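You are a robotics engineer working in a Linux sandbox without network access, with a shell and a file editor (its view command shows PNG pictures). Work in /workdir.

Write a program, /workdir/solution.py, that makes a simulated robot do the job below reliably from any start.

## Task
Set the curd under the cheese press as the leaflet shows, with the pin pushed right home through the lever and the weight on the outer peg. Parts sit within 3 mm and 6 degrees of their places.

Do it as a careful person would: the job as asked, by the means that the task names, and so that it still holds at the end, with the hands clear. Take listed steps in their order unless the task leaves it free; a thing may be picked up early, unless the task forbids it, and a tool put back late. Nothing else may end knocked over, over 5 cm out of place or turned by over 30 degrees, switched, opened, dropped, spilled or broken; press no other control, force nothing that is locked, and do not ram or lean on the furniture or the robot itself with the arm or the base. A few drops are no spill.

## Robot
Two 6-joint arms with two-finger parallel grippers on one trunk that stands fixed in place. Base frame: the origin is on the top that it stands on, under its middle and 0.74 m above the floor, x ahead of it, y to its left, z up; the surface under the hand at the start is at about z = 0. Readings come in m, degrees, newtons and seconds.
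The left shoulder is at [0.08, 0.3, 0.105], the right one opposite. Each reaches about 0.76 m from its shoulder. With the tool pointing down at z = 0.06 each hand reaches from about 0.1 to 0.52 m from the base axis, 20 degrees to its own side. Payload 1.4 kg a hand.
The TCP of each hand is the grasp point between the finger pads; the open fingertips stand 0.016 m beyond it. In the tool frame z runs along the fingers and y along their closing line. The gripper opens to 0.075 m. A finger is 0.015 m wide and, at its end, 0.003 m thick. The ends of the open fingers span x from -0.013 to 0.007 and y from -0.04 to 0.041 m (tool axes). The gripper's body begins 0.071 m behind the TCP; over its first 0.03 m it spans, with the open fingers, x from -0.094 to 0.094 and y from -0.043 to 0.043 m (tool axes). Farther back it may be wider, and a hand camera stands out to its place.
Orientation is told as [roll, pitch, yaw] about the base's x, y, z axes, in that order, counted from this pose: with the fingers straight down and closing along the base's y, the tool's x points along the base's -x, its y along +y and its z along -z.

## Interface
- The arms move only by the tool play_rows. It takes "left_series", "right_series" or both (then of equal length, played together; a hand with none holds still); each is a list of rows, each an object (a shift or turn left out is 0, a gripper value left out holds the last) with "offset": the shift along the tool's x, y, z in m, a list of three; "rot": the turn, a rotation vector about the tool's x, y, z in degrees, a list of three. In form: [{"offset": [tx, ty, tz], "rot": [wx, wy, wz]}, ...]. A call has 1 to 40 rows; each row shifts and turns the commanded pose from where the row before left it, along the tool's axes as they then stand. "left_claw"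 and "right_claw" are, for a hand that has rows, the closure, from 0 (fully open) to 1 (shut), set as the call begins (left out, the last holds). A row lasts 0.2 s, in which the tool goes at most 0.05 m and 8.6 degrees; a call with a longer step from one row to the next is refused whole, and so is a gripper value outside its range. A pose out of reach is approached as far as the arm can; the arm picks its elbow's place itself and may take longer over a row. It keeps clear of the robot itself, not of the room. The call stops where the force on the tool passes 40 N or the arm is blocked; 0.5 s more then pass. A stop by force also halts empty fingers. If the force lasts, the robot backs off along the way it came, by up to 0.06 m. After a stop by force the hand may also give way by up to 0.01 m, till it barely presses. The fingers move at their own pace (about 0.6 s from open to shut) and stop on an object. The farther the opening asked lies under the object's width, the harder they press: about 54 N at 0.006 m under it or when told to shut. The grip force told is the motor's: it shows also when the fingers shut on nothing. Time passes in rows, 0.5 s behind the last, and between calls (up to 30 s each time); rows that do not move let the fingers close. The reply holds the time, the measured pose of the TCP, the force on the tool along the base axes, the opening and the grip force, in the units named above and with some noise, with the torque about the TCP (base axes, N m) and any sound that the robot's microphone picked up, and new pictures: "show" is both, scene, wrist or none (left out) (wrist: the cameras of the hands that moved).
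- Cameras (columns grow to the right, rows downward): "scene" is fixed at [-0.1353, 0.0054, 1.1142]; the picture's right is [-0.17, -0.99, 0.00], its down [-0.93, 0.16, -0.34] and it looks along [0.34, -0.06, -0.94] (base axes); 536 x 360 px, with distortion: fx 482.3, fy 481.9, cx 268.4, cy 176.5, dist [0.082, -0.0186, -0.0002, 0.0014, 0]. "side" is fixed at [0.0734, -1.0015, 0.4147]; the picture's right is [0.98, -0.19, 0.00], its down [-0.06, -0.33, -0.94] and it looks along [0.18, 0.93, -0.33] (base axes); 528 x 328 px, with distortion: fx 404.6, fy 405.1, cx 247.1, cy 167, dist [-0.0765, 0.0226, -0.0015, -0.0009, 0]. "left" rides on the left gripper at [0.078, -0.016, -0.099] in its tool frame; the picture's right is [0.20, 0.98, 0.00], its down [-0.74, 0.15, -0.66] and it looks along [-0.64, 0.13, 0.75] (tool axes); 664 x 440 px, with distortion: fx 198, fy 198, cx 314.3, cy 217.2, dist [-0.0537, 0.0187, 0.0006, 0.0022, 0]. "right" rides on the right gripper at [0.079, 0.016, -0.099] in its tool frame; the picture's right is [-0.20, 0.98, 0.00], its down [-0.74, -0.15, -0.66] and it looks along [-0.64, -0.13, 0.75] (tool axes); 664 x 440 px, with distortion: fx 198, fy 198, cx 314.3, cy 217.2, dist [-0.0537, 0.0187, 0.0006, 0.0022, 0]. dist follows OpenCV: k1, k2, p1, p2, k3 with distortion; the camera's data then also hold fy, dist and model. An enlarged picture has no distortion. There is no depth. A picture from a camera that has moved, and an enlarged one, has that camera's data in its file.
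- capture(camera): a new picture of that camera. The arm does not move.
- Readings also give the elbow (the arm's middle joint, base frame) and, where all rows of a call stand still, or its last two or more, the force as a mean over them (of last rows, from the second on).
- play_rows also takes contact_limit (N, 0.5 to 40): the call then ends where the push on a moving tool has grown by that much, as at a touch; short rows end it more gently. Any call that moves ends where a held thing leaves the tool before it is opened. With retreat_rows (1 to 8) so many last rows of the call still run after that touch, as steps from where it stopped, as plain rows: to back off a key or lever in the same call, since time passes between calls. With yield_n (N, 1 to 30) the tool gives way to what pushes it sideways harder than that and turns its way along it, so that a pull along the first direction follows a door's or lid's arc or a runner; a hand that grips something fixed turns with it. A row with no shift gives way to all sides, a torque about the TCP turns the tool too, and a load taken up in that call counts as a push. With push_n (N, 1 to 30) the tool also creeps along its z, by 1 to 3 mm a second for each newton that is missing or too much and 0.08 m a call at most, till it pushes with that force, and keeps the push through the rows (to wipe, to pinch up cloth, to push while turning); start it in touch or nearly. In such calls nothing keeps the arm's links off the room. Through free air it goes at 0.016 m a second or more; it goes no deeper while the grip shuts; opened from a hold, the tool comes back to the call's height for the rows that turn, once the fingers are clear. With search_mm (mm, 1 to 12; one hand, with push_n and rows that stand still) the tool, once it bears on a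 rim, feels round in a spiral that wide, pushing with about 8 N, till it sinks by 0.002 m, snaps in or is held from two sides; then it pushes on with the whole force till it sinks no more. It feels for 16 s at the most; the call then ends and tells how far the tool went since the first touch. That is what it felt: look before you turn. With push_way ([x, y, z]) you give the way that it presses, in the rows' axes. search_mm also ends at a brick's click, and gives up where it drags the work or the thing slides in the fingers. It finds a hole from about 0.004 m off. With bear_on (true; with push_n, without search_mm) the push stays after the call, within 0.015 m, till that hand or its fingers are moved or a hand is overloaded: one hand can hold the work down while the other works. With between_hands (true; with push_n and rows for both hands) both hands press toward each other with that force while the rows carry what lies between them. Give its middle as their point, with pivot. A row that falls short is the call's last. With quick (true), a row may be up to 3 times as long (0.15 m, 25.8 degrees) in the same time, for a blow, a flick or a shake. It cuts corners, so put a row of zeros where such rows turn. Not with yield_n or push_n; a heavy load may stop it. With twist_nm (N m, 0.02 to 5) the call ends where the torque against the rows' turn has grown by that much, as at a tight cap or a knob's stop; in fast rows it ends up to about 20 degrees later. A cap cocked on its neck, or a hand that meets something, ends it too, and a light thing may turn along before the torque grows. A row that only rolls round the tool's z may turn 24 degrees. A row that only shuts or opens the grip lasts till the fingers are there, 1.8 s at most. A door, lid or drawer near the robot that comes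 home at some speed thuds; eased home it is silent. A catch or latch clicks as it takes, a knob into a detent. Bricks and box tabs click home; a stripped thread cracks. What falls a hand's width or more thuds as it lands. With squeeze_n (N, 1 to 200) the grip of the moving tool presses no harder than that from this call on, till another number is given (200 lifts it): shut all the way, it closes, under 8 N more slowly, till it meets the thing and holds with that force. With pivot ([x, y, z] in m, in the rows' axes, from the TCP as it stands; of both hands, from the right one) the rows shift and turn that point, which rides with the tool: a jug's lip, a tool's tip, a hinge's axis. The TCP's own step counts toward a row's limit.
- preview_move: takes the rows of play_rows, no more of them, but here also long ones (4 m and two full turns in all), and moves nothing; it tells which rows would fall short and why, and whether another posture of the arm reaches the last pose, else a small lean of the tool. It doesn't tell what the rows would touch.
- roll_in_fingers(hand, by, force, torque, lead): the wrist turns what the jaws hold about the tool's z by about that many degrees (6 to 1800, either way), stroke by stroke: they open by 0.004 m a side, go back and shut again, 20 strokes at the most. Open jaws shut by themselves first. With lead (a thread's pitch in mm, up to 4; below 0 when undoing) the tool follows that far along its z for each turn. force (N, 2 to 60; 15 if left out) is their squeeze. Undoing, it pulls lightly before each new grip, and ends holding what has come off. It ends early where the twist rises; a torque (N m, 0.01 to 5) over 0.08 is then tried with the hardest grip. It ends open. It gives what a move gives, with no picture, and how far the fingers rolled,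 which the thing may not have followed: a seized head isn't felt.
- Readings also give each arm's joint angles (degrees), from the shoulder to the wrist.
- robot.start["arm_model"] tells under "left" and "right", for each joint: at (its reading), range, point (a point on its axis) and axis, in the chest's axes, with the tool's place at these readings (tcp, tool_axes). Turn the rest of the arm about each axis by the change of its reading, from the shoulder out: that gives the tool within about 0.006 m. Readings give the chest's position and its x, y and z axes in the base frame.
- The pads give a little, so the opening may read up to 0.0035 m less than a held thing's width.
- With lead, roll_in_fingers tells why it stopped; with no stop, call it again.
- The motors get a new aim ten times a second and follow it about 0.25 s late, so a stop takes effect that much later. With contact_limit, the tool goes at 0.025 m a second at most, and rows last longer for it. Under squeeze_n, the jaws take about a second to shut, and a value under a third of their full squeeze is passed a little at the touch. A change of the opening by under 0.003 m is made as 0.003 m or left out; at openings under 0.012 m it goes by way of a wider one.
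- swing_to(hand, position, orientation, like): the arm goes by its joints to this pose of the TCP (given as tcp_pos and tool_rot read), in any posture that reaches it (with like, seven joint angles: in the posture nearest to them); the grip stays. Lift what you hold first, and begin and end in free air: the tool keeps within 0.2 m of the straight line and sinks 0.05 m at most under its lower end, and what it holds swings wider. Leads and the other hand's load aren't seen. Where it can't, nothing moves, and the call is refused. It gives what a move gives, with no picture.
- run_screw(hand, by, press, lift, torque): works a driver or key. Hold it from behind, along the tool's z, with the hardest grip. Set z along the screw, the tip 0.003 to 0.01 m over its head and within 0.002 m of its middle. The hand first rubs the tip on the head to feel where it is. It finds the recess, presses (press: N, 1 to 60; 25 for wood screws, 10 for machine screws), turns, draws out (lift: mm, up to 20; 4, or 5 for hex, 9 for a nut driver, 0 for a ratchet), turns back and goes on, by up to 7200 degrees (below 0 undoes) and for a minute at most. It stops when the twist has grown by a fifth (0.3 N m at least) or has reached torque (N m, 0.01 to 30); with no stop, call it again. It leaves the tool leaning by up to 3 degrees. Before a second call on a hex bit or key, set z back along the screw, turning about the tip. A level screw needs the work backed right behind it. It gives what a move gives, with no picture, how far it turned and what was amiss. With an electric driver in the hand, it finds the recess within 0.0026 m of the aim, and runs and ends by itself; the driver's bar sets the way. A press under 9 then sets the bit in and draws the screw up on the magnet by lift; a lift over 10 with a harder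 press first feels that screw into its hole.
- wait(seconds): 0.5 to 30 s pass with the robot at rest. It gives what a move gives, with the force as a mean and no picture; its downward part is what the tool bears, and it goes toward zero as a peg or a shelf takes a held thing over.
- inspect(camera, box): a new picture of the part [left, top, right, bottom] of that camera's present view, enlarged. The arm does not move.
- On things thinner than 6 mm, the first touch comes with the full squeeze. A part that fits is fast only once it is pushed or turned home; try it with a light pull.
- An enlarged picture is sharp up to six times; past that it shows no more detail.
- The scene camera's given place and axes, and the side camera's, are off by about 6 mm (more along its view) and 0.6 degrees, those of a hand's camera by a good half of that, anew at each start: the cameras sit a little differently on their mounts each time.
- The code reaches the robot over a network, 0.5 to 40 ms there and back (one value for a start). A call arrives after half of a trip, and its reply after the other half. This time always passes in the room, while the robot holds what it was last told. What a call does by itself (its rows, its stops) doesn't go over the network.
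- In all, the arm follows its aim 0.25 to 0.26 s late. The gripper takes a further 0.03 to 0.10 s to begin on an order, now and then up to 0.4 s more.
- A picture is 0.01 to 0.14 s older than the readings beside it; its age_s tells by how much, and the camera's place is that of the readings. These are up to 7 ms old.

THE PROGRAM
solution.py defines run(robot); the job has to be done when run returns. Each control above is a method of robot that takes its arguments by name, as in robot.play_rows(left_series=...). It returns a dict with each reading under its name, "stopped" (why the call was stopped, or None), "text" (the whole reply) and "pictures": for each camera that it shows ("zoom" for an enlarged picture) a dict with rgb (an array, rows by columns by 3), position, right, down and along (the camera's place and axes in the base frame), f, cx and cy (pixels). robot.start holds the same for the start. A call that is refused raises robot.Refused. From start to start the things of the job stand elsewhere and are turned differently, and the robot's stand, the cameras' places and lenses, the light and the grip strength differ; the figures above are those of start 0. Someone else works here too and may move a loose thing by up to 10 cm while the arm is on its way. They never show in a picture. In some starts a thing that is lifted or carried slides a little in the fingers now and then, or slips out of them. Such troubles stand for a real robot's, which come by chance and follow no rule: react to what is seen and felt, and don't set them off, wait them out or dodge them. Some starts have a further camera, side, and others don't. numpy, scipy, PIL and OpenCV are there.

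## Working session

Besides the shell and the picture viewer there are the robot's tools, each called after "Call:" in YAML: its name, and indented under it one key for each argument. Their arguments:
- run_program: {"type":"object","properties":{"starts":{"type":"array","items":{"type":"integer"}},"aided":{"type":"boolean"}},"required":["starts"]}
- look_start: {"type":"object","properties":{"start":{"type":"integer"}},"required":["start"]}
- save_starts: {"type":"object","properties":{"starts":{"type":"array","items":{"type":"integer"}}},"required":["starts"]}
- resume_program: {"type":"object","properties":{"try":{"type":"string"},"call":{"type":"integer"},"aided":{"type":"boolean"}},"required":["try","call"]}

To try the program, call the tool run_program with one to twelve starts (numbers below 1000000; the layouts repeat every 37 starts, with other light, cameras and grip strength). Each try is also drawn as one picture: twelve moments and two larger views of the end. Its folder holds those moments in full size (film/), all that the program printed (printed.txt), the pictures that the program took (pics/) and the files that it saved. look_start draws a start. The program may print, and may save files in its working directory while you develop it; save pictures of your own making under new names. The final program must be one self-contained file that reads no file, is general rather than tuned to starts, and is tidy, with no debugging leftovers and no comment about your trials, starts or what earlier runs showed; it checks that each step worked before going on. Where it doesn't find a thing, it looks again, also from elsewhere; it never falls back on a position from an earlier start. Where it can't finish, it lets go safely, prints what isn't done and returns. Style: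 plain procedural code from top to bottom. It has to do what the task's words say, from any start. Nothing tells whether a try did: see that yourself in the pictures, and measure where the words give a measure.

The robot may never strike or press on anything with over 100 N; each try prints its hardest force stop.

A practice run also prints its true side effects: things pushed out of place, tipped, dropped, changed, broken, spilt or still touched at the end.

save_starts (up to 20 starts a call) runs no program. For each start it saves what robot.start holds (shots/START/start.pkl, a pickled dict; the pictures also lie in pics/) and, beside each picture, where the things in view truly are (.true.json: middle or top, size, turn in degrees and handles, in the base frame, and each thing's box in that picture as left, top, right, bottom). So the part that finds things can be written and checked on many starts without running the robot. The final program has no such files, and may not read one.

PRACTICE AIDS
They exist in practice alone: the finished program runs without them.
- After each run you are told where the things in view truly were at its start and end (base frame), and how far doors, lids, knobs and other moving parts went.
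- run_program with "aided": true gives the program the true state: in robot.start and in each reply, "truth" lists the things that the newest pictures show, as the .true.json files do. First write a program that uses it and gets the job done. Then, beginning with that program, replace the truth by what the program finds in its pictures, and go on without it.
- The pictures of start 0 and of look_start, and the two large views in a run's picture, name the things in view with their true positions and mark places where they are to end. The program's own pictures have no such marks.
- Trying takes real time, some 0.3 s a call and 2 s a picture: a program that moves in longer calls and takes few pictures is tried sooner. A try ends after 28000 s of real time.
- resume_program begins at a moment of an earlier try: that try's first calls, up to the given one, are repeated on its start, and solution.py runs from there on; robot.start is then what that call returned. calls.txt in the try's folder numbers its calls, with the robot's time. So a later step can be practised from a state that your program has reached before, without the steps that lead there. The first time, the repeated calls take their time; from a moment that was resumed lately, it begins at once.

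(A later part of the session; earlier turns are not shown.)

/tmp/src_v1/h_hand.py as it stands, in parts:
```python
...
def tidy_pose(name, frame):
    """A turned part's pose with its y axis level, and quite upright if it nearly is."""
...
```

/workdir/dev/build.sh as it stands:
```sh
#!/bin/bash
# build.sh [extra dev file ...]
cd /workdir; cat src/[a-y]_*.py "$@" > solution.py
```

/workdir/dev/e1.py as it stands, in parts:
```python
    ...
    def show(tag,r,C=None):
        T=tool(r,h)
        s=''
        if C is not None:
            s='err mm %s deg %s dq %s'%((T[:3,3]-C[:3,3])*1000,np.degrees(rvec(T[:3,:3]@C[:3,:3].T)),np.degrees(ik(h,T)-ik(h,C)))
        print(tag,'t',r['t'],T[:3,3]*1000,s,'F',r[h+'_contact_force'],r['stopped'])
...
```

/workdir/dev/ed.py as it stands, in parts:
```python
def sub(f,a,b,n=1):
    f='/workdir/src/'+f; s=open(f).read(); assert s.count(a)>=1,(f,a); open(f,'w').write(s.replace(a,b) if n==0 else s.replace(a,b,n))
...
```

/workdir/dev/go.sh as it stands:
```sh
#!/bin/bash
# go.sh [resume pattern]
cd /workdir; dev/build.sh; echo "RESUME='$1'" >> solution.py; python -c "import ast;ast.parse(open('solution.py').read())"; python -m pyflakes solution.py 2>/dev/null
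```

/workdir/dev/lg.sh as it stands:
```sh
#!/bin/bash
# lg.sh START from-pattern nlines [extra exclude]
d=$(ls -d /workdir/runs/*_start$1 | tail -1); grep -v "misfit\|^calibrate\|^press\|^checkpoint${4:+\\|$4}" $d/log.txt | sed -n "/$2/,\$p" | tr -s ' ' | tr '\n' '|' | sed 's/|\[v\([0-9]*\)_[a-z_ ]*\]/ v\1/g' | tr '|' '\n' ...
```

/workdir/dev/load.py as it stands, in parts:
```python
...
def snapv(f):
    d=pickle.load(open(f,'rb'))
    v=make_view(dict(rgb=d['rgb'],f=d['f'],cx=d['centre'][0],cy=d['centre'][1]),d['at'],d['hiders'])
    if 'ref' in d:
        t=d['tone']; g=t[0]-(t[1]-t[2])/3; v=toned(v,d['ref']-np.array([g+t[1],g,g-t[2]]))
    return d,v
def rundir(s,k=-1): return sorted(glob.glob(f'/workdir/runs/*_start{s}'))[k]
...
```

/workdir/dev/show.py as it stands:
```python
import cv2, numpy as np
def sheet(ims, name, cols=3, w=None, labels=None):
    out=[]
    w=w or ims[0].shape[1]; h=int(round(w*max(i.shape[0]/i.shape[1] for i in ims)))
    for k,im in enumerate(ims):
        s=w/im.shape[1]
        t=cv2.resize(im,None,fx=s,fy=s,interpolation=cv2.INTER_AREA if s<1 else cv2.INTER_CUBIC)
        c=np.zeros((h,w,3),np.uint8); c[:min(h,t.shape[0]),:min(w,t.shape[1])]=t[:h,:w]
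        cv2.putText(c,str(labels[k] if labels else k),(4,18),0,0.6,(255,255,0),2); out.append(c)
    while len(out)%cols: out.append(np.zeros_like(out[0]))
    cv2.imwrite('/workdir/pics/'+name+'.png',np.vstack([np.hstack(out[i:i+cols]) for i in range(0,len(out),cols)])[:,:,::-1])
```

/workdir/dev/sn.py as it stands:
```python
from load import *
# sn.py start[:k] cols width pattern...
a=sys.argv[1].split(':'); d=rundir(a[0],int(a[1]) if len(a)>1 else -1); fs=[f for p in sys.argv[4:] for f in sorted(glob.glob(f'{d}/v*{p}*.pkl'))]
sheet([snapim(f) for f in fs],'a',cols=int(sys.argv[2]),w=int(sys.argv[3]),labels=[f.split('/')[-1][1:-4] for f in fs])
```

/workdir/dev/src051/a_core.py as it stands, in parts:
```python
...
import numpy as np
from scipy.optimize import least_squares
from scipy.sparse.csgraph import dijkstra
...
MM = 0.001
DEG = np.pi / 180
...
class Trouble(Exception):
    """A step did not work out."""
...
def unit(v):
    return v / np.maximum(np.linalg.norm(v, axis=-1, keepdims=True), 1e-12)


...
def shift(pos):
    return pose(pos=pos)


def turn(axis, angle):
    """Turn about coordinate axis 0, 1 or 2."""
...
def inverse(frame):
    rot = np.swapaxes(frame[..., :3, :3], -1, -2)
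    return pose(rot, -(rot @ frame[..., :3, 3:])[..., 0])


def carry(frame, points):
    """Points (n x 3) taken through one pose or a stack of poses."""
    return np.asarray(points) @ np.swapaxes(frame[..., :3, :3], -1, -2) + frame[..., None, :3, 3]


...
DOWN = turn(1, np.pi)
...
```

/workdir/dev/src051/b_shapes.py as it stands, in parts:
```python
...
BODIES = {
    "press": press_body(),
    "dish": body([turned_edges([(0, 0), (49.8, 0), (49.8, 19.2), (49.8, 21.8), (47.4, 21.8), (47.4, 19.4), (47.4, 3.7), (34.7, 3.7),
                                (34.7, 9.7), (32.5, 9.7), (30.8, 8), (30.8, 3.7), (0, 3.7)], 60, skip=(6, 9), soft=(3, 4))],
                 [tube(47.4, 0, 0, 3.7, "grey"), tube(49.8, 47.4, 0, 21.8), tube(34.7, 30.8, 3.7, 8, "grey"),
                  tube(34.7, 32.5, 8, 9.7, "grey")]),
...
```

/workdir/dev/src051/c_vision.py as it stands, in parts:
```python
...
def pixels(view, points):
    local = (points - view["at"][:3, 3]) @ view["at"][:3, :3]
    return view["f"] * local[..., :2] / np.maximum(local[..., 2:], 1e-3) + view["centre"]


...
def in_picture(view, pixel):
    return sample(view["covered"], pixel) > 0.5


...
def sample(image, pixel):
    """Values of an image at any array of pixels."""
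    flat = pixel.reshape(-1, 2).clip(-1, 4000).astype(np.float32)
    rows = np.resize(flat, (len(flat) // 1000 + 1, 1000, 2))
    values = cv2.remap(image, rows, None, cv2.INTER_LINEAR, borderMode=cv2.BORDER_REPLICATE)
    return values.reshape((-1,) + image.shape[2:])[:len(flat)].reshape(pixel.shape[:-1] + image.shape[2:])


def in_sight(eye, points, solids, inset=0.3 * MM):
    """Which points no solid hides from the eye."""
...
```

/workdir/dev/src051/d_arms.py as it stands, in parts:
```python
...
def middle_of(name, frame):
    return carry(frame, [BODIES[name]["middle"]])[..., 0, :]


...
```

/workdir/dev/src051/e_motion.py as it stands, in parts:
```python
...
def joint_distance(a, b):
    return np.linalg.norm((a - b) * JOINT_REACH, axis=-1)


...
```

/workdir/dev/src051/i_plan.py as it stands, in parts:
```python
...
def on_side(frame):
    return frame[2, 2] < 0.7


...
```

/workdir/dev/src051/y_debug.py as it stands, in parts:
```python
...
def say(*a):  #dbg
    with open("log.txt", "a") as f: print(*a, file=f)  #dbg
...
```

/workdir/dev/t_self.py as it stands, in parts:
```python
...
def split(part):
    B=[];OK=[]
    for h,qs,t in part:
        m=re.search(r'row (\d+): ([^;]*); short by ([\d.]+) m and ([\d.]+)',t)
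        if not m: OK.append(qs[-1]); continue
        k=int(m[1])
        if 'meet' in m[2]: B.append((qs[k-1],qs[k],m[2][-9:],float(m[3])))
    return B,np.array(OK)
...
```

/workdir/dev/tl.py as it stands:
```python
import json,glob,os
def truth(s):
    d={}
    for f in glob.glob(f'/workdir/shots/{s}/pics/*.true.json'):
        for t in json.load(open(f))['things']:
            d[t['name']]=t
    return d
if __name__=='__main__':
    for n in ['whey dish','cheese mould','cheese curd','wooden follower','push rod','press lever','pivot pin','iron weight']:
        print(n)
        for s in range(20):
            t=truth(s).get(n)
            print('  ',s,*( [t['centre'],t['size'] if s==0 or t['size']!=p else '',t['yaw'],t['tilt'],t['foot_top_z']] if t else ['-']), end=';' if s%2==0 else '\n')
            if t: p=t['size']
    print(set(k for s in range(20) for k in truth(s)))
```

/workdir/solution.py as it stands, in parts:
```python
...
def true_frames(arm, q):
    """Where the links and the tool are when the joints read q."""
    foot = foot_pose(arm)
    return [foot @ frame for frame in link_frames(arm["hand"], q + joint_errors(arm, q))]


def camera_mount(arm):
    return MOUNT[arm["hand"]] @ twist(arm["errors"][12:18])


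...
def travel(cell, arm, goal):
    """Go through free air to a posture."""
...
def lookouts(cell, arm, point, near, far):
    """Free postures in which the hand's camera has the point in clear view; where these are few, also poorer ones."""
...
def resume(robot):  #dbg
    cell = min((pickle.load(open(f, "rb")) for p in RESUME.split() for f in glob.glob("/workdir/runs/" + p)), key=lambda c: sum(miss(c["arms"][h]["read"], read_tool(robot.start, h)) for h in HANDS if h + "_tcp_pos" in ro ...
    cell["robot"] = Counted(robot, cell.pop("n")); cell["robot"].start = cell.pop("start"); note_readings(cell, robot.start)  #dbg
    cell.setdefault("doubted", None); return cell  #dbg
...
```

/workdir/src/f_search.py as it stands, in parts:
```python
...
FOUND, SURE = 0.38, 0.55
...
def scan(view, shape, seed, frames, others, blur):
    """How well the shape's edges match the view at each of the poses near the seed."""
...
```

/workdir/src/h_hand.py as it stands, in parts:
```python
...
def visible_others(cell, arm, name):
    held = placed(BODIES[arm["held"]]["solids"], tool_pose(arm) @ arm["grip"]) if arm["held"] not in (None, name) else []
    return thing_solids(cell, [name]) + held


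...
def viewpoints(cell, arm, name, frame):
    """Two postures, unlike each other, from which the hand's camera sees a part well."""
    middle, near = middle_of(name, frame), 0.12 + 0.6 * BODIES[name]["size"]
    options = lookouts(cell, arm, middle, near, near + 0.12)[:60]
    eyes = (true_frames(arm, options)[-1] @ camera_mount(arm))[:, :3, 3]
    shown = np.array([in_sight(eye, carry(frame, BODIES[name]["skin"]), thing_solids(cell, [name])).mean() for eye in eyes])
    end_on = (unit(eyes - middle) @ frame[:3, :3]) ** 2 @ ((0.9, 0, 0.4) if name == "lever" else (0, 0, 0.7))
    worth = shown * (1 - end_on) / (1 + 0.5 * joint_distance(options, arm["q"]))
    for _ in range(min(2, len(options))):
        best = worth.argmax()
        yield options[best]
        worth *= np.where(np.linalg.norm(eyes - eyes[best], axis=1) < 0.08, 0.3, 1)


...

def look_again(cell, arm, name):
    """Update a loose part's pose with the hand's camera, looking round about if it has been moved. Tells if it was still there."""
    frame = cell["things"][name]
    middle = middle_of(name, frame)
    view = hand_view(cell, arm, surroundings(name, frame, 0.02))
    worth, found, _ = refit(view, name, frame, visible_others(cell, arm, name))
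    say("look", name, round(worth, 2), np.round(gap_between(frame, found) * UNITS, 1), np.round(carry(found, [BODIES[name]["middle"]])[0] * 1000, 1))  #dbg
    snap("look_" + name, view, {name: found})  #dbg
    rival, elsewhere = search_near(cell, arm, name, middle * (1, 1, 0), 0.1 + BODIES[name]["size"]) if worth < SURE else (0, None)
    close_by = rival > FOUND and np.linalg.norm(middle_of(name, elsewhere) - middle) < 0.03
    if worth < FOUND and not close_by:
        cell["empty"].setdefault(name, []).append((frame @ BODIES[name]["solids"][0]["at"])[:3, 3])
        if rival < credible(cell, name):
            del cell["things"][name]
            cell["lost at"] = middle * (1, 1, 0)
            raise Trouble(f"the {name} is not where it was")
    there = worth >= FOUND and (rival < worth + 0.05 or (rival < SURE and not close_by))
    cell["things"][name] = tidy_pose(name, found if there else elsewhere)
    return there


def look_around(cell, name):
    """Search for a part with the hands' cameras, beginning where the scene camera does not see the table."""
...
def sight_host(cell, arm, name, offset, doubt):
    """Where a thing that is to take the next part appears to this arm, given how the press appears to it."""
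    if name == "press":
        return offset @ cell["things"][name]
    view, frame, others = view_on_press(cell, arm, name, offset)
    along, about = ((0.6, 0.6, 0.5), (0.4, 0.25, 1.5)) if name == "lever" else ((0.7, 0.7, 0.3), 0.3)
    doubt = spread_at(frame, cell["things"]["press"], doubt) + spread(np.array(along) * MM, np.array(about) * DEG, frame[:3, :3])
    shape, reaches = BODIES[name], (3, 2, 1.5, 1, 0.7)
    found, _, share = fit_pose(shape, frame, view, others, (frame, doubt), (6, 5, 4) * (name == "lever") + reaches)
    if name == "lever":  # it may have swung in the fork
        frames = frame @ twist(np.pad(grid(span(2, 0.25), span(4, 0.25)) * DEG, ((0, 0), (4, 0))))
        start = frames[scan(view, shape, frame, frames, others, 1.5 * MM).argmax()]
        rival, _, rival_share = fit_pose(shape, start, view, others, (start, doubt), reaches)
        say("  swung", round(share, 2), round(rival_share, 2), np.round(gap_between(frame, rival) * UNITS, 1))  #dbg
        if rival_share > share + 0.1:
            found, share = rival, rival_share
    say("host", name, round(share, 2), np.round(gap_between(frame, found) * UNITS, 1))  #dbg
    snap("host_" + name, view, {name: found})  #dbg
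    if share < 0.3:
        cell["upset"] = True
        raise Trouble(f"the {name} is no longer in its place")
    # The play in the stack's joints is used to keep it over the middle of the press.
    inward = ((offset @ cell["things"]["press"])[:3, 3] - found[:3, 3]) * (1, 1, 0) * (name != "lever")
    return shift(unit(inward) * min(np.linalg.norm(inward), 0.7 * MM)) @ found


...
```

View /workdir/pics/a.png

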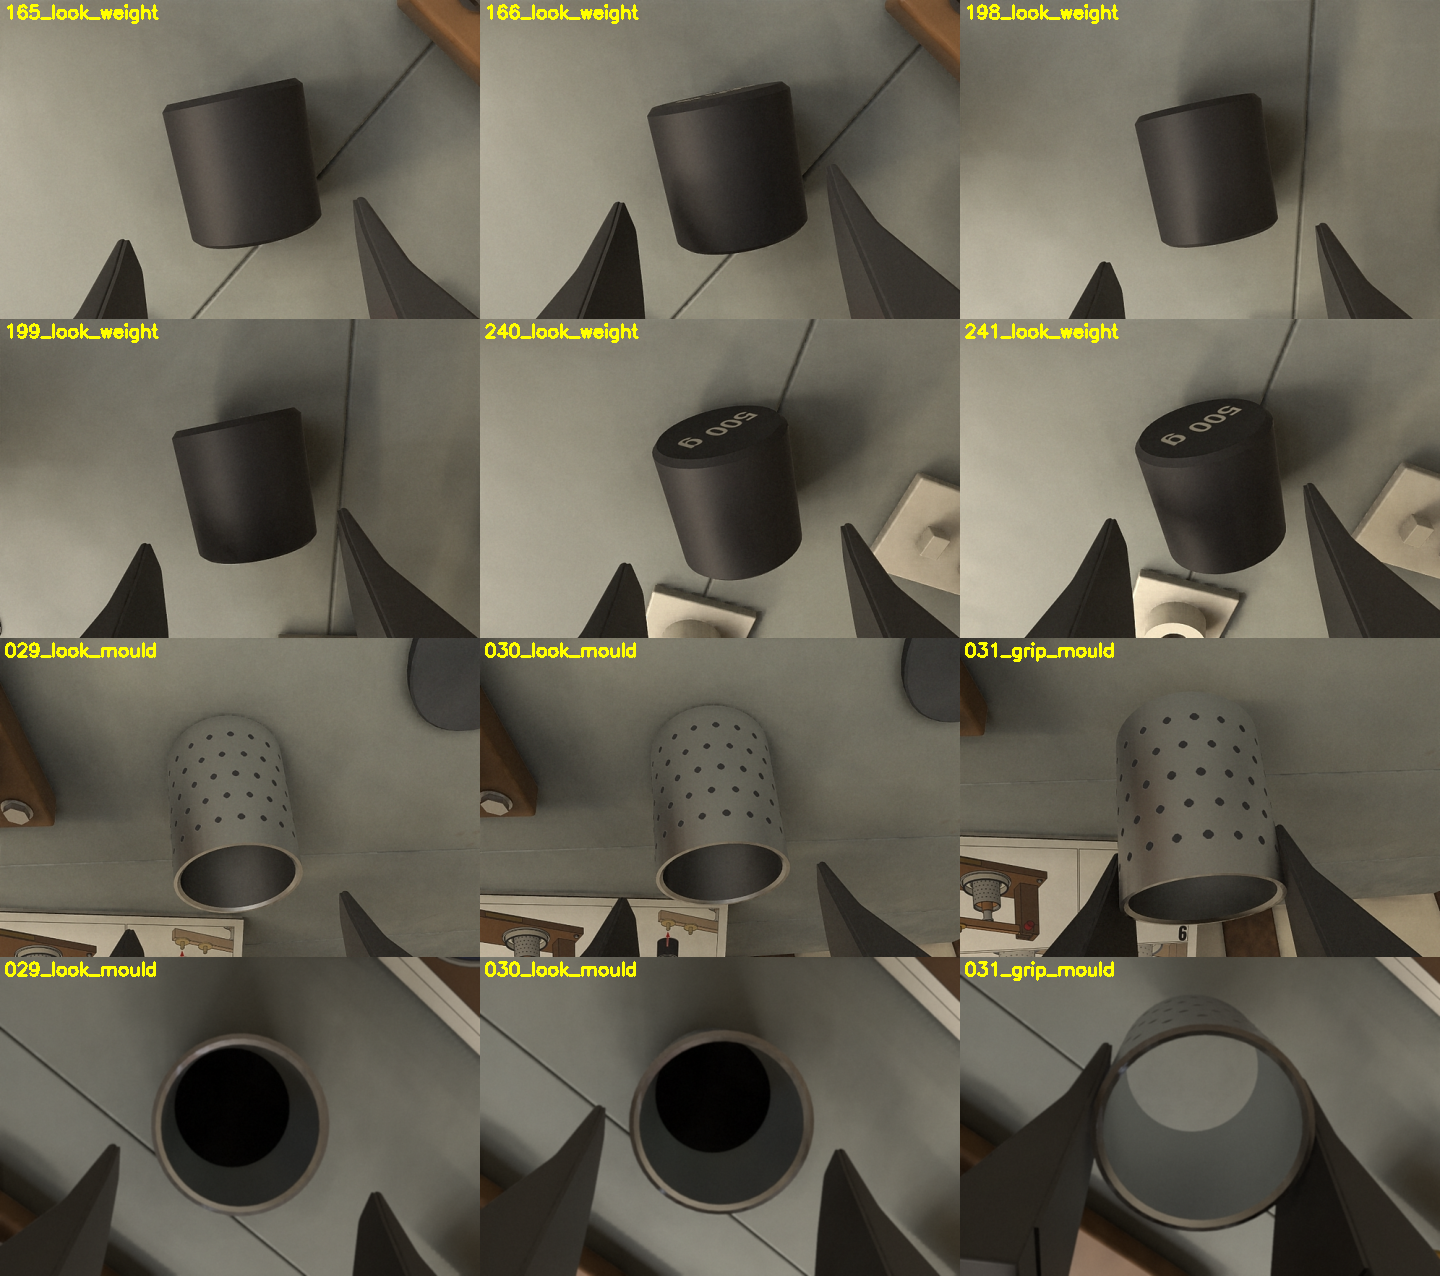

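```bash
cd /workdir/dev; export OMP_NUM_THREADS=1 OPENBLAS_NUM_THREADS=1; cat > t_end2.py <<'E'
from load import *
ims=[];labs=[]
# unwrapped mould walls
for s in (187,189,190,191):
    f=sorted(glob.glob(rundir(s)+'/v*look_mould.pkl'))[-1]; d,v=snapv(f); T=d['things']['mould']
    eye=carry(inverse(T),[v['at'][:3,3]])[0]; a0=np.arctan2(eye[1],eye[0])
    z,a=np.meshgrid(np.linspace(70,0,281)*MM,a0+np.linspace(-1,1,241),indexing='ij')
    P=carry(T,np.stack([0.0301*np.cos(a),0.0301*np.sin(a),z],-1).reshape(-1,3))
    im=sample(v['rgb'],pixels(v,P)).reshape(281,241,3).copy()
    for k in range(0,281,40): im[k,:12]=(255,0,0)
    ims.append(im); labs.append(str(s))
# weight ends seen in all runs where the weight is not upright
n=0
for f in sorted(glob.glob('/workdir/runs/*/v*look_weight.pkl')+glob.glob('/workdir/runs/*/v*wide_weight.pkl')):
    d=pickle.load(open(f,'rb')); T=d['things']['weight']
    if T is None or T[2,2]>0.7 or '052_start187' in f: continue
    c=unit(d['at'][:3,3]-T[:3,3])@T[:3,2]
    if abs(c)<0.35: continue
    d,v=snapv(f); x,y=np.meshgrid(*[np.linspace(-24,24,241)*MM]*2)
    P=carry(T,np.stack([x,y,0*x+0.045*(c>0)],-1).reshape(-1,3))
    ims.append(cv2.convertScaleAbs(sample(v['rgb'],pixels(v,P)).reshape(241,241,3),alpha=2)); labs.append(f.split('/')[-2][:3]+f.split('/')[-2][9:]+' %.1f'%c); n+=1
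print(n)
sheet(ims[:4]+ims[4::max(1,n//12)][:12],'a',cols=8,w=170,labels=labs[:4]+labs[4::max(1,n//12)][:12])
E
python t_end2.py
```

```text
3
```

View /workdir/pics/a.png

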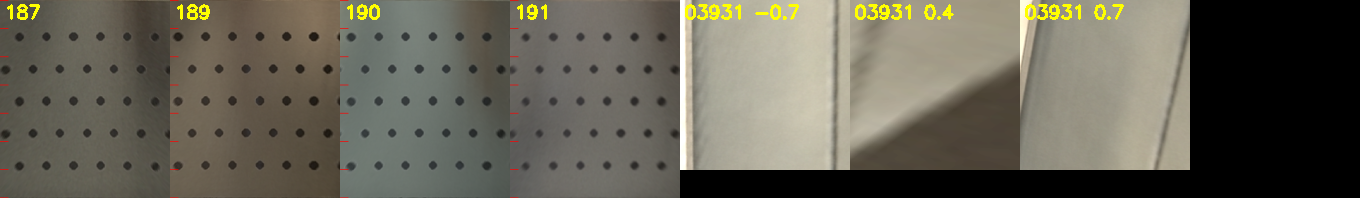

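```bash
cd /workdir/dev; export OMP_NUM_THREADS=1 OPENBLAS_NUM_THREADS=1; python - <<'E'
from ed import *
sub('h_hand.py','''def look_again(cell, arm, name):''','''# What tells the ends of a part apart, as circles round its axis and the way they face: the weight's label, the mould's holes.
MARKS = {"weight": ([(radius, 0, 45) for radius in (9, 11, 13, 15)], Z),
         "mould": ([(30.1, 0, height) for height in (11.2, 22.6, 34, 45.4, 56.8)], X)}


def marks_shown(view, name, frame, others):
    """How much more than a plain surface the picture varies where a part's marks should show."""
    spins, eye = frame @ turn(2, np.arange(360) * DEG), view["at"][:3, 3]
    points, normals = carry(spins, np.array(MARKS[name][0]) * MM), spins[:, None, :3, :3] @ MARKS[name][1]
    light = sample(view["log"], pixels(view, points)).mean(-1)
    shown = ((unit(eye - points) * normals).sum(-1) > 0.3) & in_picture(view, pixels(view, points))
    shown[shown] = in_sight(eye, (points + MM * normals)[shown], others + view["hiders"], -2 * MM)
    return (shown * (abs(light - uniform_filter1d(light, 21, axis=0, mode="wrap")) - 0.03)).mean()


def look_again(cell, arm, name):''')
sub('a_core.py','from scipy.optimize','from scipy.ndimage import uniform_filter1d\nfrom scipy.optimize')
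E
cat > t_end3.py <<'E'
from load import *
for name in ('weight','mould'):
    m=BODIES[name]['middle']; flip=shift(m)@DOWN@shift(-m); res=[]
    for f in sorted(glob.glob(f'/workdir/runs/0[3-5]*/v*look_{name}.pkl')):
        try: d,v=snapv(f)
        except Exception: continue
        if 'tone' not in v: continue
        T=d['things'][name]
        if scan(v,BODIES[name],T,T[None],[],MM)[0]<0.5: continue
        a,b=marks_shown(v,name,T,[]),marks_shown(v,name,T@flip,[])
        res.append((a-b,a,b,unit(v['at'][:3,3]-middle_of(name,T))@T[:3,2],T[2,2],f[14:-4]))
    res.sort()
    print(name,len(res),np.percentile([r[0] for r in res],[5,25,50,75,95]).round(4).tolist())
    for r in res[:22]: print('  %.4f %.4f %.4f cos %.2f up %.2f %s'%r)
E
python t_end3.py
```

```text
weight 224 [0.0, 0.0356, 0.0498, 0.0569, 0.0677]
  -0.0781 0.0000 0.0781 cos -0.51 up -0.01 052_start187/v262_look_weight
  -0.0701 0.0000 0.0701 cos -0.45 up -0.01 052_start187/v261_look_weight
  -0.0700 0.0000 0.0700 cos -0.51 up -0.01 052_start187/v133_look_weight
  -0.0692 0.0000 0.0692 cos -0.51 up -0.01 052_start187/v241_look_weight
  -0.0665 0.0000 0.0665 cos -0.46 up -0.01 052_start187/v240_look_weight
  -0.0626 0.0000 0.0626 cos -0.46 up -0.01 052_start187/v132_look_weight
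  -0.0005 -0.0005 0.0000 cos 0.39 up 1.00 035_start88/v147_look_weight
  0.0000 0.0000 0.0000 cos -0.34 up -0.01 035_start81/v132_look_weight
  0.0000 0.0000 0.0000 cos -0.28 up -0.01 035_start81/v131_look_weight
  0.0000 0.0000 0.0000 cos -0.20 up -0.02 052_start187/v166_look_weight
  0.0000 0.0000 0.0000 cos -0.18 up -0.00 035_start84/v177_look_weight
  0.0000 0.0000 0.0000 cos -0.14 up -0.00 035_start84/v176_look_weight
  0.0000 0.0000 0.0000 cos -0.14 up 0.00 036_start90/v163_look_weight
  0.0000 0.0000 0.0000 cos -0.13 up -0.01 052_start187/v165_look_weight
  0.0000 0.0000 0.0000 cos -0.12 up 0.01 052_start187/v199_look_weight
  0.0000 0.0000 0.0000 cos -0.12 up 0.02 052_start187/v299_look_weight
  0.0000 0.0000 0.0000 cos -0.10 up 0.00 039_start31/v139_look_weight
  0.0000 0.0000 0.0000 cos -0.10 up 0.00 036_start90/v162_look_weight
  0.0000 0.0000 0.0000 cos -0.06 up 0.01 052_start187/v198_look_weight
  0.0000 0.0000 0.0000 cos -0.06 up 0.02 052_start187/v298_look_weight
  0.0000 0.0000 0.0000 cos -0.00 up 0.01 052_start187/v383_look_weight
  0.0000 0.0000 0.0000 cos 0.01 up 0.02 052_start187/v341_look_weight
mould 239 [-0.0002, 0.0, 0.0003, 0.0741, 0.0891]
  -0.0425 0.0386 0.0811 cos -0.69 up 0.01 036_start89/v035_look_mould
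  -0.0351 0.0409 0.0761 cos -0.01 up -0.01 035_start85/v056_look_mould
  -0.0305 0.0358 0.0664 cos -0.74 up 0.01 036_start89/v036_look_mould
  -0.0284 0.0270 0.0554 cos -0.79 up 0.00 032_start50/v036_look_mould
  -0.0280 0.0489 0.0770 cos 0.02 up -0.00 035_start85/v055_look_mould
  -0.0270 0.0512 0.0782 cos -0.09 up -0.01 035_start81/v040_look_mould
  -0.0245 0.0610 0.0855 cos -0.01 up -0.00 035_start81/v039_look_mould
  -0.0231 0.0569 0.0800 cos 0.20 up -0.00 032_start39/v035_look_mould
  -0.0024 0.0252 0.0276 cos -0.84 up -0.00 032_start50/v037_look_mould
  -0.0015 -0.0083 -0.0068 cos 0.18 up 0.83 036_start82/v053_look_mould
  -0.0009 -0.0066 -0.0058 cos 0.20 up 0.71 036_start82/v125_look_mould
  -0.0004 -0.0078 -0.0074 cos 0.22 up 0.84 036_start82/v050_look_mould
  -0.0002 -0.0061 -0.0059 cos 0.20 up 0.75 036_start82/v129_look_mould
  -0.0001 -0.0051 -0.0049 cos 0.19 up -0.01 036_start82/v157_look_mould
  -0.0001 -0.0071 -0.0070 cos 0.17 up 0.71 036_start82/v131_look_mould
  -0.0001 -0.0082 -0.0081 cos 0.16 up 0.84 036_start82/v054_look_mould
  -0.0001 -0.0080 -0.0079 cos 0.22 up 0.82 036_start82/v052_look_mould
  -0.0001 -0.0059 -0.0058 cos 0.80 up 1.00 036_start82/v083_look_mould
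  -0.0000 -0.0058 -0.0058 cos 0.80 up 1.00 036_start82/v081_look_mould
  0.0000 0.0000 0.0000 cos 0.93 up 1.00 037_start93/v030_look_mould
  0.0000 0.0000 0.0000 cos 0.93 up 1.00 032_start46/v030_look_mould
  0.0000 0.0000 0.0000 cos 0.95 up 1.00 033_start56/v030_look_mould
```

```bash
cd /workdir/dev; export OMP_NUM_THREADS=1 OPENBLAS_NUM_THREADS=1; python - <<'E'
from ed import *
sub('h_hand.py','.sum(-1) > 0.3) & in_picture(view, pixels(view, points))','.sum(-1) > 0.35) & in_picture(view, pixels(view, points))')
sub('h_hand.py','''def look_again(cell, arm, name):''','''def check_ends(cell, arm, name, view):
    """Make sure that a part whose outline is the same at both ends is not taken for the wrong way round."""
    frame, middle, others = cell["things"][name], BODIES[name]["middle"], visible_others(cell, arm, name)
    other_way = frame @ shift(middle) @ DOWN @ shift(-middle)
    say("ends", name, round(marks_shown(view, name, frame, others), 4), round(marks_shown(view, name, other_way, others), 4))  #dbg
    if marks_shown(view, name, other_way, others) > marks_shown(view, name, frame, others) + 0.008:
        cell["things"][name] = tidy_pose(name, other_way)
        raise Trouble(f"the {name} lies the other way round")


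def look_again(cell, arm, name):''')
sub('h_hand.py','''    cell["things"][name] = tidy_pose(name, found if there else elsewhere)
    return there
''','''    cell["things"][name] = tidy_pose(name, found if there else elsewhere)
    if there and worth > SURE and name in MARKS:
        check_ends(cell, arm, name, view)
    return there
''')
sub('h_hand.py','''    end_on = (unit(eyes - middle) @ frame[:3, :3]) ** 2 @ ((0.9, 0, 0.4) if name == "lever" else (0, 0, 0.7))
    worth = shown * (1 - end_on) / (1 + 0.5 * joint_distance(options, arm["q"]))
''','''    end_on = (unit(eyes - middle) @ frame[:3, :3]) ** 2
    aspect = end_on[:, 2] * (1 - end_on[:, 2]) if name == "weight" else 1 - end_on @ ((0.9, 0, 0.4) if name == "lever" else (0, 0, 0.7))
    worth = shown * aspect / (1 + 0.5 * joint_distance(options, arm["q"]))
''')
sub('j_steps.py','''    if name == "lever":
        for posture in viewpoints(''','''    if name == "lever" or (name in MARKS and on_side(cell["things"][name])):
        for posture in viewpoints(''')
E
ls ../runs/052_start187/cp*weight* | head -4; ./lg.sh 187 "===== rod" 26 "ripening\|settle"; grep -n "^[0-9]* *5[4-6][0-9]\|^ *5[4-6][0-9]" ../runs/052_start187/calls.txt | cut -c1-100 | sed -n '1,3p'
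```

```text
../runs/052_start187/cp1006_weight.pkl
../runs/052_start187/cp1128_weight.pkl
../runs/052_start187/cp1272_weight.pkl
../runs/052_start187/cp1413_weight.pkl
===== rod
choose rod [5.45 4.55] 6.95 left None
plan left 5.45 15 [-36. -0. 110. 55. 8. 57.] vetoes 0
look rod 0.18 [ 4.5 -11.3 0.9 0.4 -0.3 -0. ] [330.7 123. 78.6] v059
 leaning rod 0.35 0.33
search near rod 0.35 v060
TROUBLE the rod is not where it was 
===== rod
 leaning rod 0.44 0.45
survey {'leaflet': 0.84, 'cheeses': 0.03, 'dish': 0.93, 'curd': 0.86, 'lever': 0.69, 'follower': 0.87, 'pin': 0.61, 'slate': 0.89, 'weight': 0.94, 'mo
choose rod [-inf 5.78] 7.28 right None
plan right 5.78 16 [ -3. 15. 107. 27. 9. 16.] vetoes 0
look rod 0.2 [ 3.1 -9.3 -6.2 8.7 -3.3 2. ] [ 483.8 -359.6 22.9] v062
 leaning rod 0.32 0.49
search near rod 0.49 v063
plan right 4.75 21 [-6. 32. 82. 56. 4. 21.] vetoes 0
look rod 0.33 [ 0.3 2.4 14.4 -0. 0.1 -0.1] [ 480.4 -350.5 34.3] v064
 leaning rod 0.35 0.48
search near rod 0.48 v065
TROUBLE the rod is not where it was 
===== rod
 leaning rod 0.47 0.4
survey {'leaflet': 0.85, 'cheeses': 0.04, 'dish': 0.93, 'curd': 0.86, 'lever': 0.67, 'follower': 0.87, 'pin': 0.59, 'slate': 0.9, 'weight': 0.95, 'mou
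 leaning rod 0.33 0.37
search near rod 0.37 v067
 leaning rod 0.33 0.32
278:278 547.7 s play_rows
279:279 547.7 s inspect
540:540 1058.8 s play_rows
```

```bash
cd /workdir/dev; grep "^checkpoint" ../runs/052_start187/log.txt | tr '\n' ';'; ./go.sh '052_start187/cp*weight.pkl'; ls ../runs/052_start187/cp*weight.pkl
```

```text
checkpoint 62 dish;checkpoint 105 mould;checkpoint 143 curd;checkpoint 185 follower;checkpoint 226 rod;checkpoint 246 rod;checkpoint 340 rod;checkpoint 385 lever;checkpoint 420 lever;checkpoint 471 pin;checkpoint 521 weight;checkpoint 561 weight;checkpoint 673 weight;checkpoint 789 weight;checkpoint 927 weight;checkpoint 1006 weight;checkpoint 1128 weight;checkpoint 1272 weight;checkpoint 1413 weight;checkpoint 1534 weight;../runs/052_start187/cp1006_weight.pkl
../runs/052_start187/cp1128_weight.pkl
../runs/052_start187/cp1272_weight.pkl
../runs/052_start187/cp1413_weight.pkl
../runs/052_start187/cp1534_weight.pkl
../runs/052_start187/cp521_weight.pkl
../runs/052_start187/cp561_weight.pkl
../runs/052_start187/cp673_weight.pkl
../runs/052_start187/cp789_weight.pkl
../runs/052_start187/cp927_weight.pkl
```

Call:
resume_program:
  try: "052_start187"
  call: 561
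  aided: true

```text
start 187: the program ran to its end; ended at 1135 s after 52 calls; force stops 0; side effects: none; picture: runs/053_start187/film.png
truly, at the start (base frame, m): whey dish middle [0.396, 0.253, 0.011], turned 70.0 degrees; cheese mould middle [0.346, 0.131, 0.035], turned 158.0 degrees; cheese curd middle [0.092, 0.104, 0.024], turned -61.0 degrees; wooden follower middle [0.152, -0.141, 0.018], turned 131.0 degrees; push rod middle [0.155, -0.489, 0.022], turned -29.0 degrees; press lever middle [0.556, -0.384, 0.026], turned 1.0 degrees; pivot pin middle [0.299, -0.32, 0.01], turned 1.0 degrees; iron weight middle [0.337, -0.528, 0.023], turned -130.0 degrees; pin rest middle [0.35, -0.325, 0.014], turned -90.0 degrees; curd slate middle [0.275, 0.245, 0.004], turned -90.0 degrees; lever rest middle [0.479, -0.417, 0.007], turned -84.0 degrees; rod rest middle [0.255, -0.415, 0.01], turned -90.0 degrees; leaflet middle [0.575, -0.065, 0.133], turned -101.0 degrees; ripening cheese middle [0.65, -0.465, 0.034], turned -90.0 degrees; ripening cheese middle [0.65, -0.54, 0.034], turned -90.0 degrees; ripening slats middle [0.65, -0.54, 0.007], turned -90.0 degrees
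truly, at the end (base frame, m): whey dish middle [0.3, -0.085, 0.031], turned -67.0 degrees; cheese mould middle [0.3, -0.085, 0.059], turned -140.0 degrees; cheese curd middle [0.301, -0.086, 0.048], turned -124.0 degrees; wooden follower middle [0.3, -0.086, 0.09], turned 101.0 degrees; push rod middle [0.3, -0.086, 0.116], turned 60.0 degrees; press lever middle [0.3, -0.103, 0.158], turned -90.0 degrees; pivot pin middle [0.292, 0.005, 0.15], turned -90.0 degrees; iron weight middle [0.301, -0.207, 0.182], turned 124.0 degrees
Trouble: the weight lies the other way round
The curd is under the press.
```

```bash
cd /workdir/dev; export OMP_NUM_THREADS=1 OPENBLAS_NUM_THREADS=1; ./lg.sh 187 "===== weight" 40 "ripening\|settle\|TRUE [^i]"; python sn.py 187 4 340 look_weight
```

```text
===== weight
choose weight [-inf 4.86] 6.36 right None
TRUE iron weight [345, -439, 23] 90
TEXT 563 play_rows ["right hand out of reach, approached as far as the arm can: row 8 (row 8: the arm can't take that pose from this posture; short by
look weight 0.9 [-2.5 -2.6 1.1 -0.1 -0. -0.1] [ 342.9 -442.6 22.8] v001
ends weight 0.0 0.0723
TROUBLE the weight lies the other way round 
===== weight
choose weight [-inf 4.72] 6.22 right None
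look weight 0.97 [ 0.5 1.1 0.2 -0.2 -0. 0.2] [ 343.3 -441.5 22.9] v002
ends weight 0.0708 0.0
plan right 4.71 11 [ -9. 4. 130. 38. 19. -112.] vetoes 0
look weight 0.94 [-0.2 1. 0.2 -0.1 -0. 0.2] [ 343. -440.6 23.1] v003
ends weight 0.0 0.0
plan right 4.68 11 [ -9. 4. 130. 38. 19. -112.] vetoes 0
look weight 0.91 [-0.7 -1.3 -0.3 -0.2 -0. -0.3] [ 342.4 -441.8 22.7] v004
ends weight 0.0 0.0
plan right 4.6 11 [ -9. 4. 130. 38. 20. -112.] vetoes 0
feel [ 1.2 0.7 -0.2 0.1 -0.2 0.2] [-2.8 1.3 1.1]
TRUE iron weight [344, -439, 22] 90
closed weight 0.0439 [ 0.8 0.8 0.5 0.1 -0.3 -0. ]
TRUE iron weight [341, -435, 56] 88 v005
grip weight 0.93 0.93 [ 0.1 0.2 -0.1 -0.1 0. 0.3] 0.0439
plan right 2.52 0 [ 53. -37. 136. 34. 61. 41.] vetoes 0
TRUE iron weight [297, -204, 225] 3 v006
grip weight 0.93 0.93 [-0.1 -0. 0.1 -0. -0.1 0. ] 0.0439
TRUE iron weight [300, -203, 214] 0 v007
 swung 0.73 0.66 [ 0.3 -0.4 -1.4 0.2 0.1 -0. ]
host lever 0.73 [ 0.6 -1.4 -1.6 0.2 0.1 -0.2] v008 v009
grip weight 0.93 0.93 [ 0. 0. -0. -0. -0. 0.] 0.0439
TRUE iron weight [301, -207, 204] 1
TRUE iron weight [301, -206, 205] 0
TRUE iron weight [301, -206, 206] 1
TRUE iron weight [300, -206, 205] 0
TRUE iron weight [301, -205, 185] 0
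feel [-1. -0.6 0.2 -0.1 -0.1 0.2] [-2.1 1.3 -2.5] v010
grip weight 0.94 0.94 [-0.1 0. 0. 0. 0.1 0. ] 0.0439
inside weight [-0.1 1.2 0.3]
TRUE iron weight [301, -204, 187] 1
load [-0.3 0.4 0.5 -0.3 -0.5 75.4] [ 0.5 -2. -6.4]
```

View /workdir/pics/a.png

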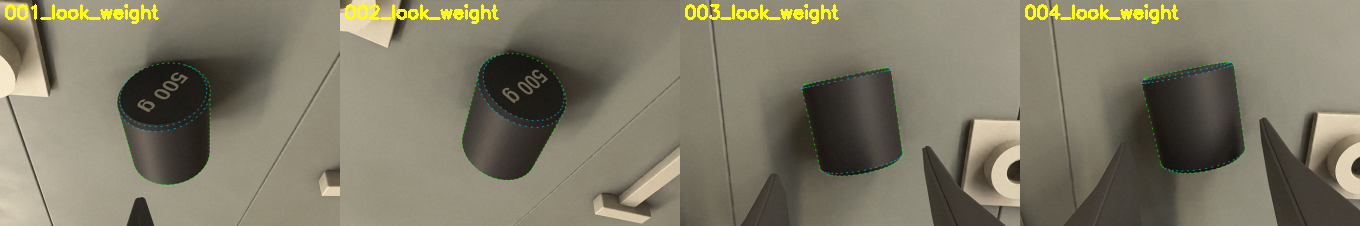

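```bash
cd /workdir/dev; ./go.sh '052_start187/cp561_weight.pkl'; cat >> ../solution.py <<'E'
def run(robot):
    cell = resume(robot); arm = cell["arms"]["right"]; fr = cell["things"]["weight"]; mid = middle_of("weight", fr)
    options = lookouts(cell, arm, mid, 0.13, 0.28)
    cos = unit((true_frames(arm, options)[-1] @ camera_mount(arm))[:, :3, 3] - mid) @ fr[:3, 2]
    say("cos", np.sort(cos).round(2))
    for k in np.argsort(-cos)[[0, 2, 5, 9]]:
        travel(cell, arm, options[k]); say("view", cos[k])
        try: look_again(cell, arm, "weight")
        except Trouble as t: say("TROUBLE", t)
E
```

```text
(no output)
```

Call:
resume_program:
  try: "052_start187"
  call: 561

```text
start 187: the program ran to its end; ended at 1086 s after 10 calls; force stops 0; side effects: none; picture: runs/054_start187/film.png
truly, at the start (base frame, m): whey dish middle [0.396, 0.253, 0.011], turned 70.0 degrees; cheese mould middle [0.346, 0.131, 0.035], turned 158.0 degrees; cheese curd middle [0.092, 0.104, 0.024], turned -61.0 degrees; wooden follower middle [0.152, -0.141, 0.018], turned 131.0 degrees; push rod middle [0.155, -0.489, 0.022], turned -29.0 degrees; press lever middle [0.556, -0.384, 0.026], turned 1.0 degrees; pivot pin middle [0.299, -0.32, 0.01], turned 1.0 degrees; iron weight middle [0.337, -0.528, 0.023], turned -130.0 degrees; pin rest middle [0.35, -0.325, 0.014], turned -90.0 degrees; curd slate middle [0.275, 0.245, 0.004], turned -90.0 degrees; lever rest middle [0.479, -0.417, 0.007], turned -84.0 degrees; rod rest middle [0.255, -0.415, 0.01], turned -90.0 degrees; leaflet middle [0.575, -0.065, 0.133], turned -101.0 degrees; ripening cheese middle [0.65, -0.465, 0.034], turned -90.0 degrees; ripening cheese middle [0.65,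 -0.54, 0.034], turned -90.0 degrees; ripening slats middle [0.65, -0.54, 0.007], turned -90.0 degrees
truly, at the end (base frame, m): whey dish middle [0.3, -0.085, 0.031], turned -67.0 degrees; cheese mould middle [0.3, -0.085, 0.059], turned -140.0 degrees; wooden follower middle [0.3, -0.086, 0.09], turned 101.0 degrees; push rod middle [0.3, -0.086, 0.116], turned 60.0 degrees; press lever middle [0.3, -0.103, 0.158], turned -90.0 degrees; pivot pin middle [0.293, 0.005, 0.149], turned -88.0 degrees; iron weight middle [0.345, -0.439, 0.023], turned -168.0 degrees; lever rest middle [0.479, -0.417, 0.007], turned -84.0 degrees; rod rest middle [0.255, -0.415, 0.01], turned -90.0 degrees; pin rest middle [0.349, -0.325, 0.014], turned -90.0 degrees; ripening cheese middle [0.65, -0.465, 0.034], turned -90.0 degrees; ripening cheese middle [0.65, -0.54, 0.034], turned -90.0 degrees; ripening slats middle [0.65, -0.54, 0.007], turned -90.0 degrees; ripening cheese middle [0.65, -0.615, 0.034], turned -90.0 degrees; leaflet middle [0.575, -0.065, 0.133], turned -101.0 degrees
```

```bash
cd /workdir/dev; export OMP_NUM_THREADS=1 OPENBLAS_NUM_THREADS=1; ./lg.sh 187 "cos" 40 "TEXT"; python sn.py 187 4 340 look_weight
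```

```text
cos [-0.84 -0.83 -0.8 -0.78 -0.78 -0.77 -0.74 -0.72 -0.71 -0.71 -0.69 -0.67 -0.67 -0.66 -0.66 -0.65 -0.64 -0.63 -0.63 -0.62 -0.61 -0.6 -0.59 -0.59 -0.
 -0.52 -0.52 -0.5 -0.5 -0.49 -0.49 -0.48 -0.48 -0.47 -0.47 -0.47 -0.47 -0.47 -0.46 -0.45 -0.45 -0.44 -0.44 -0.43 -0.43 -0.42 -0.42 -0.42 -0.42 -0.41 -
 -0.36 -0.34 -0.33 -0.33 -0.31 -0.31 -0.31 -0.31 -0.3 -0.28 -0.28 -0.28 -0.28 -0.27 -0.27 -0.27 -0.27 -0.27 -0.26 -0.26 -0.26 -0.26 -0.25 -0.25 -0.25 
 -0.2 -0.19 -0.19 -0.19 -0.18 -0.17 -0.16 -0.16 -0.15 -0.14 -0.13 -0.13 -0.13 -0.12 -0.11 -0.11 -0.11 -0.11 -0.1 -0.1 -0.1 -0.09 -0.08 -0.07 -0.07 -0.
 -0.03 -0. 0.01 0.02 0.05 0.09 0.09 0.12 0.12 0.13 0.13 0.14 0.15 0.15 0.16 0.17 0.17 0.17 0.2 0.22 0.25 0.26 0.26 0.33]
view 0.3290541959189856
look weight 0.87 [-2.7 -1.2 0.4 -0.5 -0.1 0. ] [ 342.7 -441.2 22.3] v001
ends weight 0.0 0.0
view 0.255925784022714
look weight 0.83 [ 1. 1.3 0.4 -0.3 -0.1 -0.2] [ 343.7 -439.9 22.8] v002
ends weight 0.0 0.0
view 0.20220277462826283
look weight 0.85 [-0.1 0.3 0.2 0.3 0.1 0.4] [ 343.7 -439.5 22.9] v003
ends weight 0.0 0.0
view 0.16493418504337579
look weight 0.89 [-0.7 -1. 0.2 0.7 0.2 0.4] [ 343.2 -440.5 22.9] v004
ends weight 0.0 0.0
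```

View /workdir/pics/a.png

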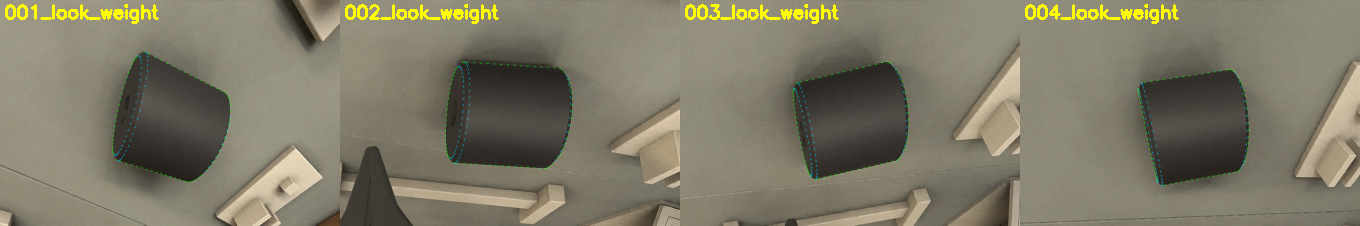

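```bash
cd /workdir/dev; export OMP_NUM_THREADS=1 OPENBLAS_NUM_THREADS=1; python - <<'E'
from load import *
import inspect
src=open('/workdir/src/h_hand.py').read(); a=src.index('def marks_shown'); exec(src[a:src.index('def check_ends')].replace('> 0.35','> 0.05'))
for f in sorted(glob.glob(rundir(187)+'/v*look_weight.pkl'))[:2]:
    d,v=snapv(f); print(round(marks_shown(v,'weight',d['things']['weight'],[]),4))
# the plain side wall as a stand-in, over many lights
MARKS['weight']=([(22.5,0,z) for z in (12,18,24,30)],X); r=[]
for f in sorted(glob.glob('/workdir/runs/05[0-2]*/v*look_weight.pkl'))[::2]:
    d,v=snapv(f); T=d['things']['weight']; eye=v['at'][:3,3]
    e=carry(inverse(T),[eye])[0]; a0=np.arctan2(e[1],e[0])
    P=carry(T@turn(2,a0),np.c_[np.full(160,.0225),np.zeros(160),np.linspace(.006,.038,160)])
    l=sample(v['log'],pixels(v,P)).mean(-1); r.append(abs(l-uniform_filter1d(l,21)).mean())
print(np.percentile(r,[0,50,90,100]).round(4).tolist())
E
./go.sh ''
```

```text
-0.0151
-0.015
[0.0071, 0.0185, 0.0265, 0.0356]
```

```bash
cd /workdir/dev; export OMP_NUM_THREADS=1 OPENBLAS_NUM_THREADS=1; python - <<'E'
from load import *
def rough(l): return abs(uniform_filter1d(l,3,axis=0,mode='wrap')-uniform_filter1d(l,21,axis=0,mode='wrap'))
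lab=[];pl=[]
for f in sorted(glob.glob('/workdir/runs/0[3-5]*/v*look_weight.pkl')):
    d,v=snapv(f)
    if 'tone' not in v: continue
    T=d['things']['weight']; eye=v['at'][:3,3]
    if T[2,2]<0.99 or scan(v,BODIES['weight'],T,T[None],[],MM)[0]<0.5: continue
    e=carry(inverse(T),[eye])[0]; a0=np.arctan2(e[1],e[0])
    if np.hypot(*e[:2])>0.06:
        P=carry(T@turn(2,a0),np.c_[np.full(160,.0225),np.zeros(160),np.linspace(.006,.038,160)])
        pl.append(rough(sample(v['tone'],pixels(v,P))[:,0])[11:-11].mean())
    P=carry(T@turn(2,np.arange(360)*DEG),np.array(MARKS['weight'][0])*MM)
    lab.append((unit(e-[0,0,.045])[2],rough(sample(v['tone'],pixels(v,P))[...,0]).mean()))
lab=np.array(lab)
print('plain',np.percentile(pl,[0,50,90,100]).round(4).tolist())
for lo,hi in ((0,.2),(.2,.3),(.3,.4),(.4,.6),(.6,1)):
    k=(lab[:,0]>lo)&(lab[:,0]<hi)
    if k.any(): print(lo,hi,k.sum(),np.percentile(lab[k,1],[0,10,50,100]).round(4).tolist())
E
```

```text
plain [0.0023, 0.0074, 0.0129, 0.0182]
0 0.2 4 [0.0084, 0.0091, 0.0178, 0.0287]
0.2 0.3 10 [0.0097, 0.01, 0.0118, 0.04]
0.3 0.4 87 [0.031, 0.0347, 0.0435, 0.0583]
0.4 0.6 93 [0.0386, 0.0408, 0.049, 0.0612]
```

```bash
cd /workdir/dev; export OMP_NUM_THREADS=1 OPENBLAS_NUM_THREADS=1; python - <<'E'
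from ed import *
sub('h_hand.py','''    light = sample(view["log"], pixels(view, points)).mean(-1)
''','''    fine, coarse = [uniform_filter1d(sample(view["tone"], pixels(view, points))[..., 0], size, axis=0, mode="wrap") for size in (3, 21)]
''')
sub('h_hand.py','''(abs(light - uniform_filter1d(light, 21, axis=0, mode="wrap")) - 0.03)).mean()''','''(abs(fine - coarse) - 0.024)).mean()''')
sub('h_hand.py','others) + 0.008:','others) + 0.004:')
E
sed -i 's/for r in res\[:22\]/for r in [r for r in res if r[0]<-0.0008 or (r[4]<0.5 and r[0]>0.001)]/' t_end3.py; python t_end3.py; ./go.sh ''
```

```text
weight 232 [0.0, 0.0048, 0.0169, 0.0247, 0.0342]
  -0.0344 0.0000 0.0344 cos -0.71 up -0.00 053_start187/v001_look_weight
  -0.0277 0.0000 0.0277 cos -0.51 up -0.01 052_start187/v262_look_weight
  -0.0236 0.0000 0.0236 cos -0.51 up -0.01 052_start187/v133_look_weight
  -0.0224 0.0000 0.0224 cos -0.51 up -0.01 052_start187/v241_look_weight
  -0.0053 0.0000 0.0053 cos -0.46 up -0.01 052_start187/v240_look_weight
  -0.0048 0.0000 0.0048 cos -0.46 up -0.01 052_start187/v132_look_weight
  -0.0023 0.0000 0.0023 cos -0.45 up -0.01 052_start187/v261_look_weight
  -0.0021 -0.0021 0.0000 cos 0.46 up 1.00 051_start167/v101_look_weight
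  0.0383 0.0383 0.0000 cos 0.68 up -0.00 053_start187/v002_look_weight
mould 239 [-0.0001, 0.0, 0.0009, 0.0464, 0.061]
  -0.0275 0.0317 0.0593 cos -0.01 up -0.01 035_start85/v056_look_mould
  -0.0239 0.0316 0.0555 cos -0.09 up -0.01 035_start81/v040_look_mould
  -0.0223 0.0313 0.0536 cos -0.69 up 0.01 036_start89/v035_look_mould
  -0.0221 0.0366 0.0587 cos 0.02 up -0.00 035_start85/v055_look_mould
  -0.0216 0.0399 0.0615 cos -0.01 up -0.00 035_start81/v039_look_mould
  -0.0186 0.0465 0.0651 cos 0.20 up -0.00 032_start39/v035_look_mould
  -0.0154 0.0269 0.0423 cos -0.74 up 0.01 036_start89/v036_look_mould
  -0.0116 0.0234 0.0350 cos -0.79 up 0.00 032_start50/v036_look_mould
  0.0014 0.0122 0.0108 cos -0.84 up -0.00 032_start50/v037_look_mould
  0.0015 0.0565 0.0549 cos 0.16 up -0.00 032_start39/v036_look_mould
  0.0106 0.0148 0.0042 cos 0.87 up -0.00 032_start50/v040_look_mould
  0.0541 0.0798 0.0257 cos 0.18 up 0.00 036_start89/v040_look_mould
  0.0621 0.0802 0.0181 cos 0.12 up -0.01 036_start89/v041_look_mould
```

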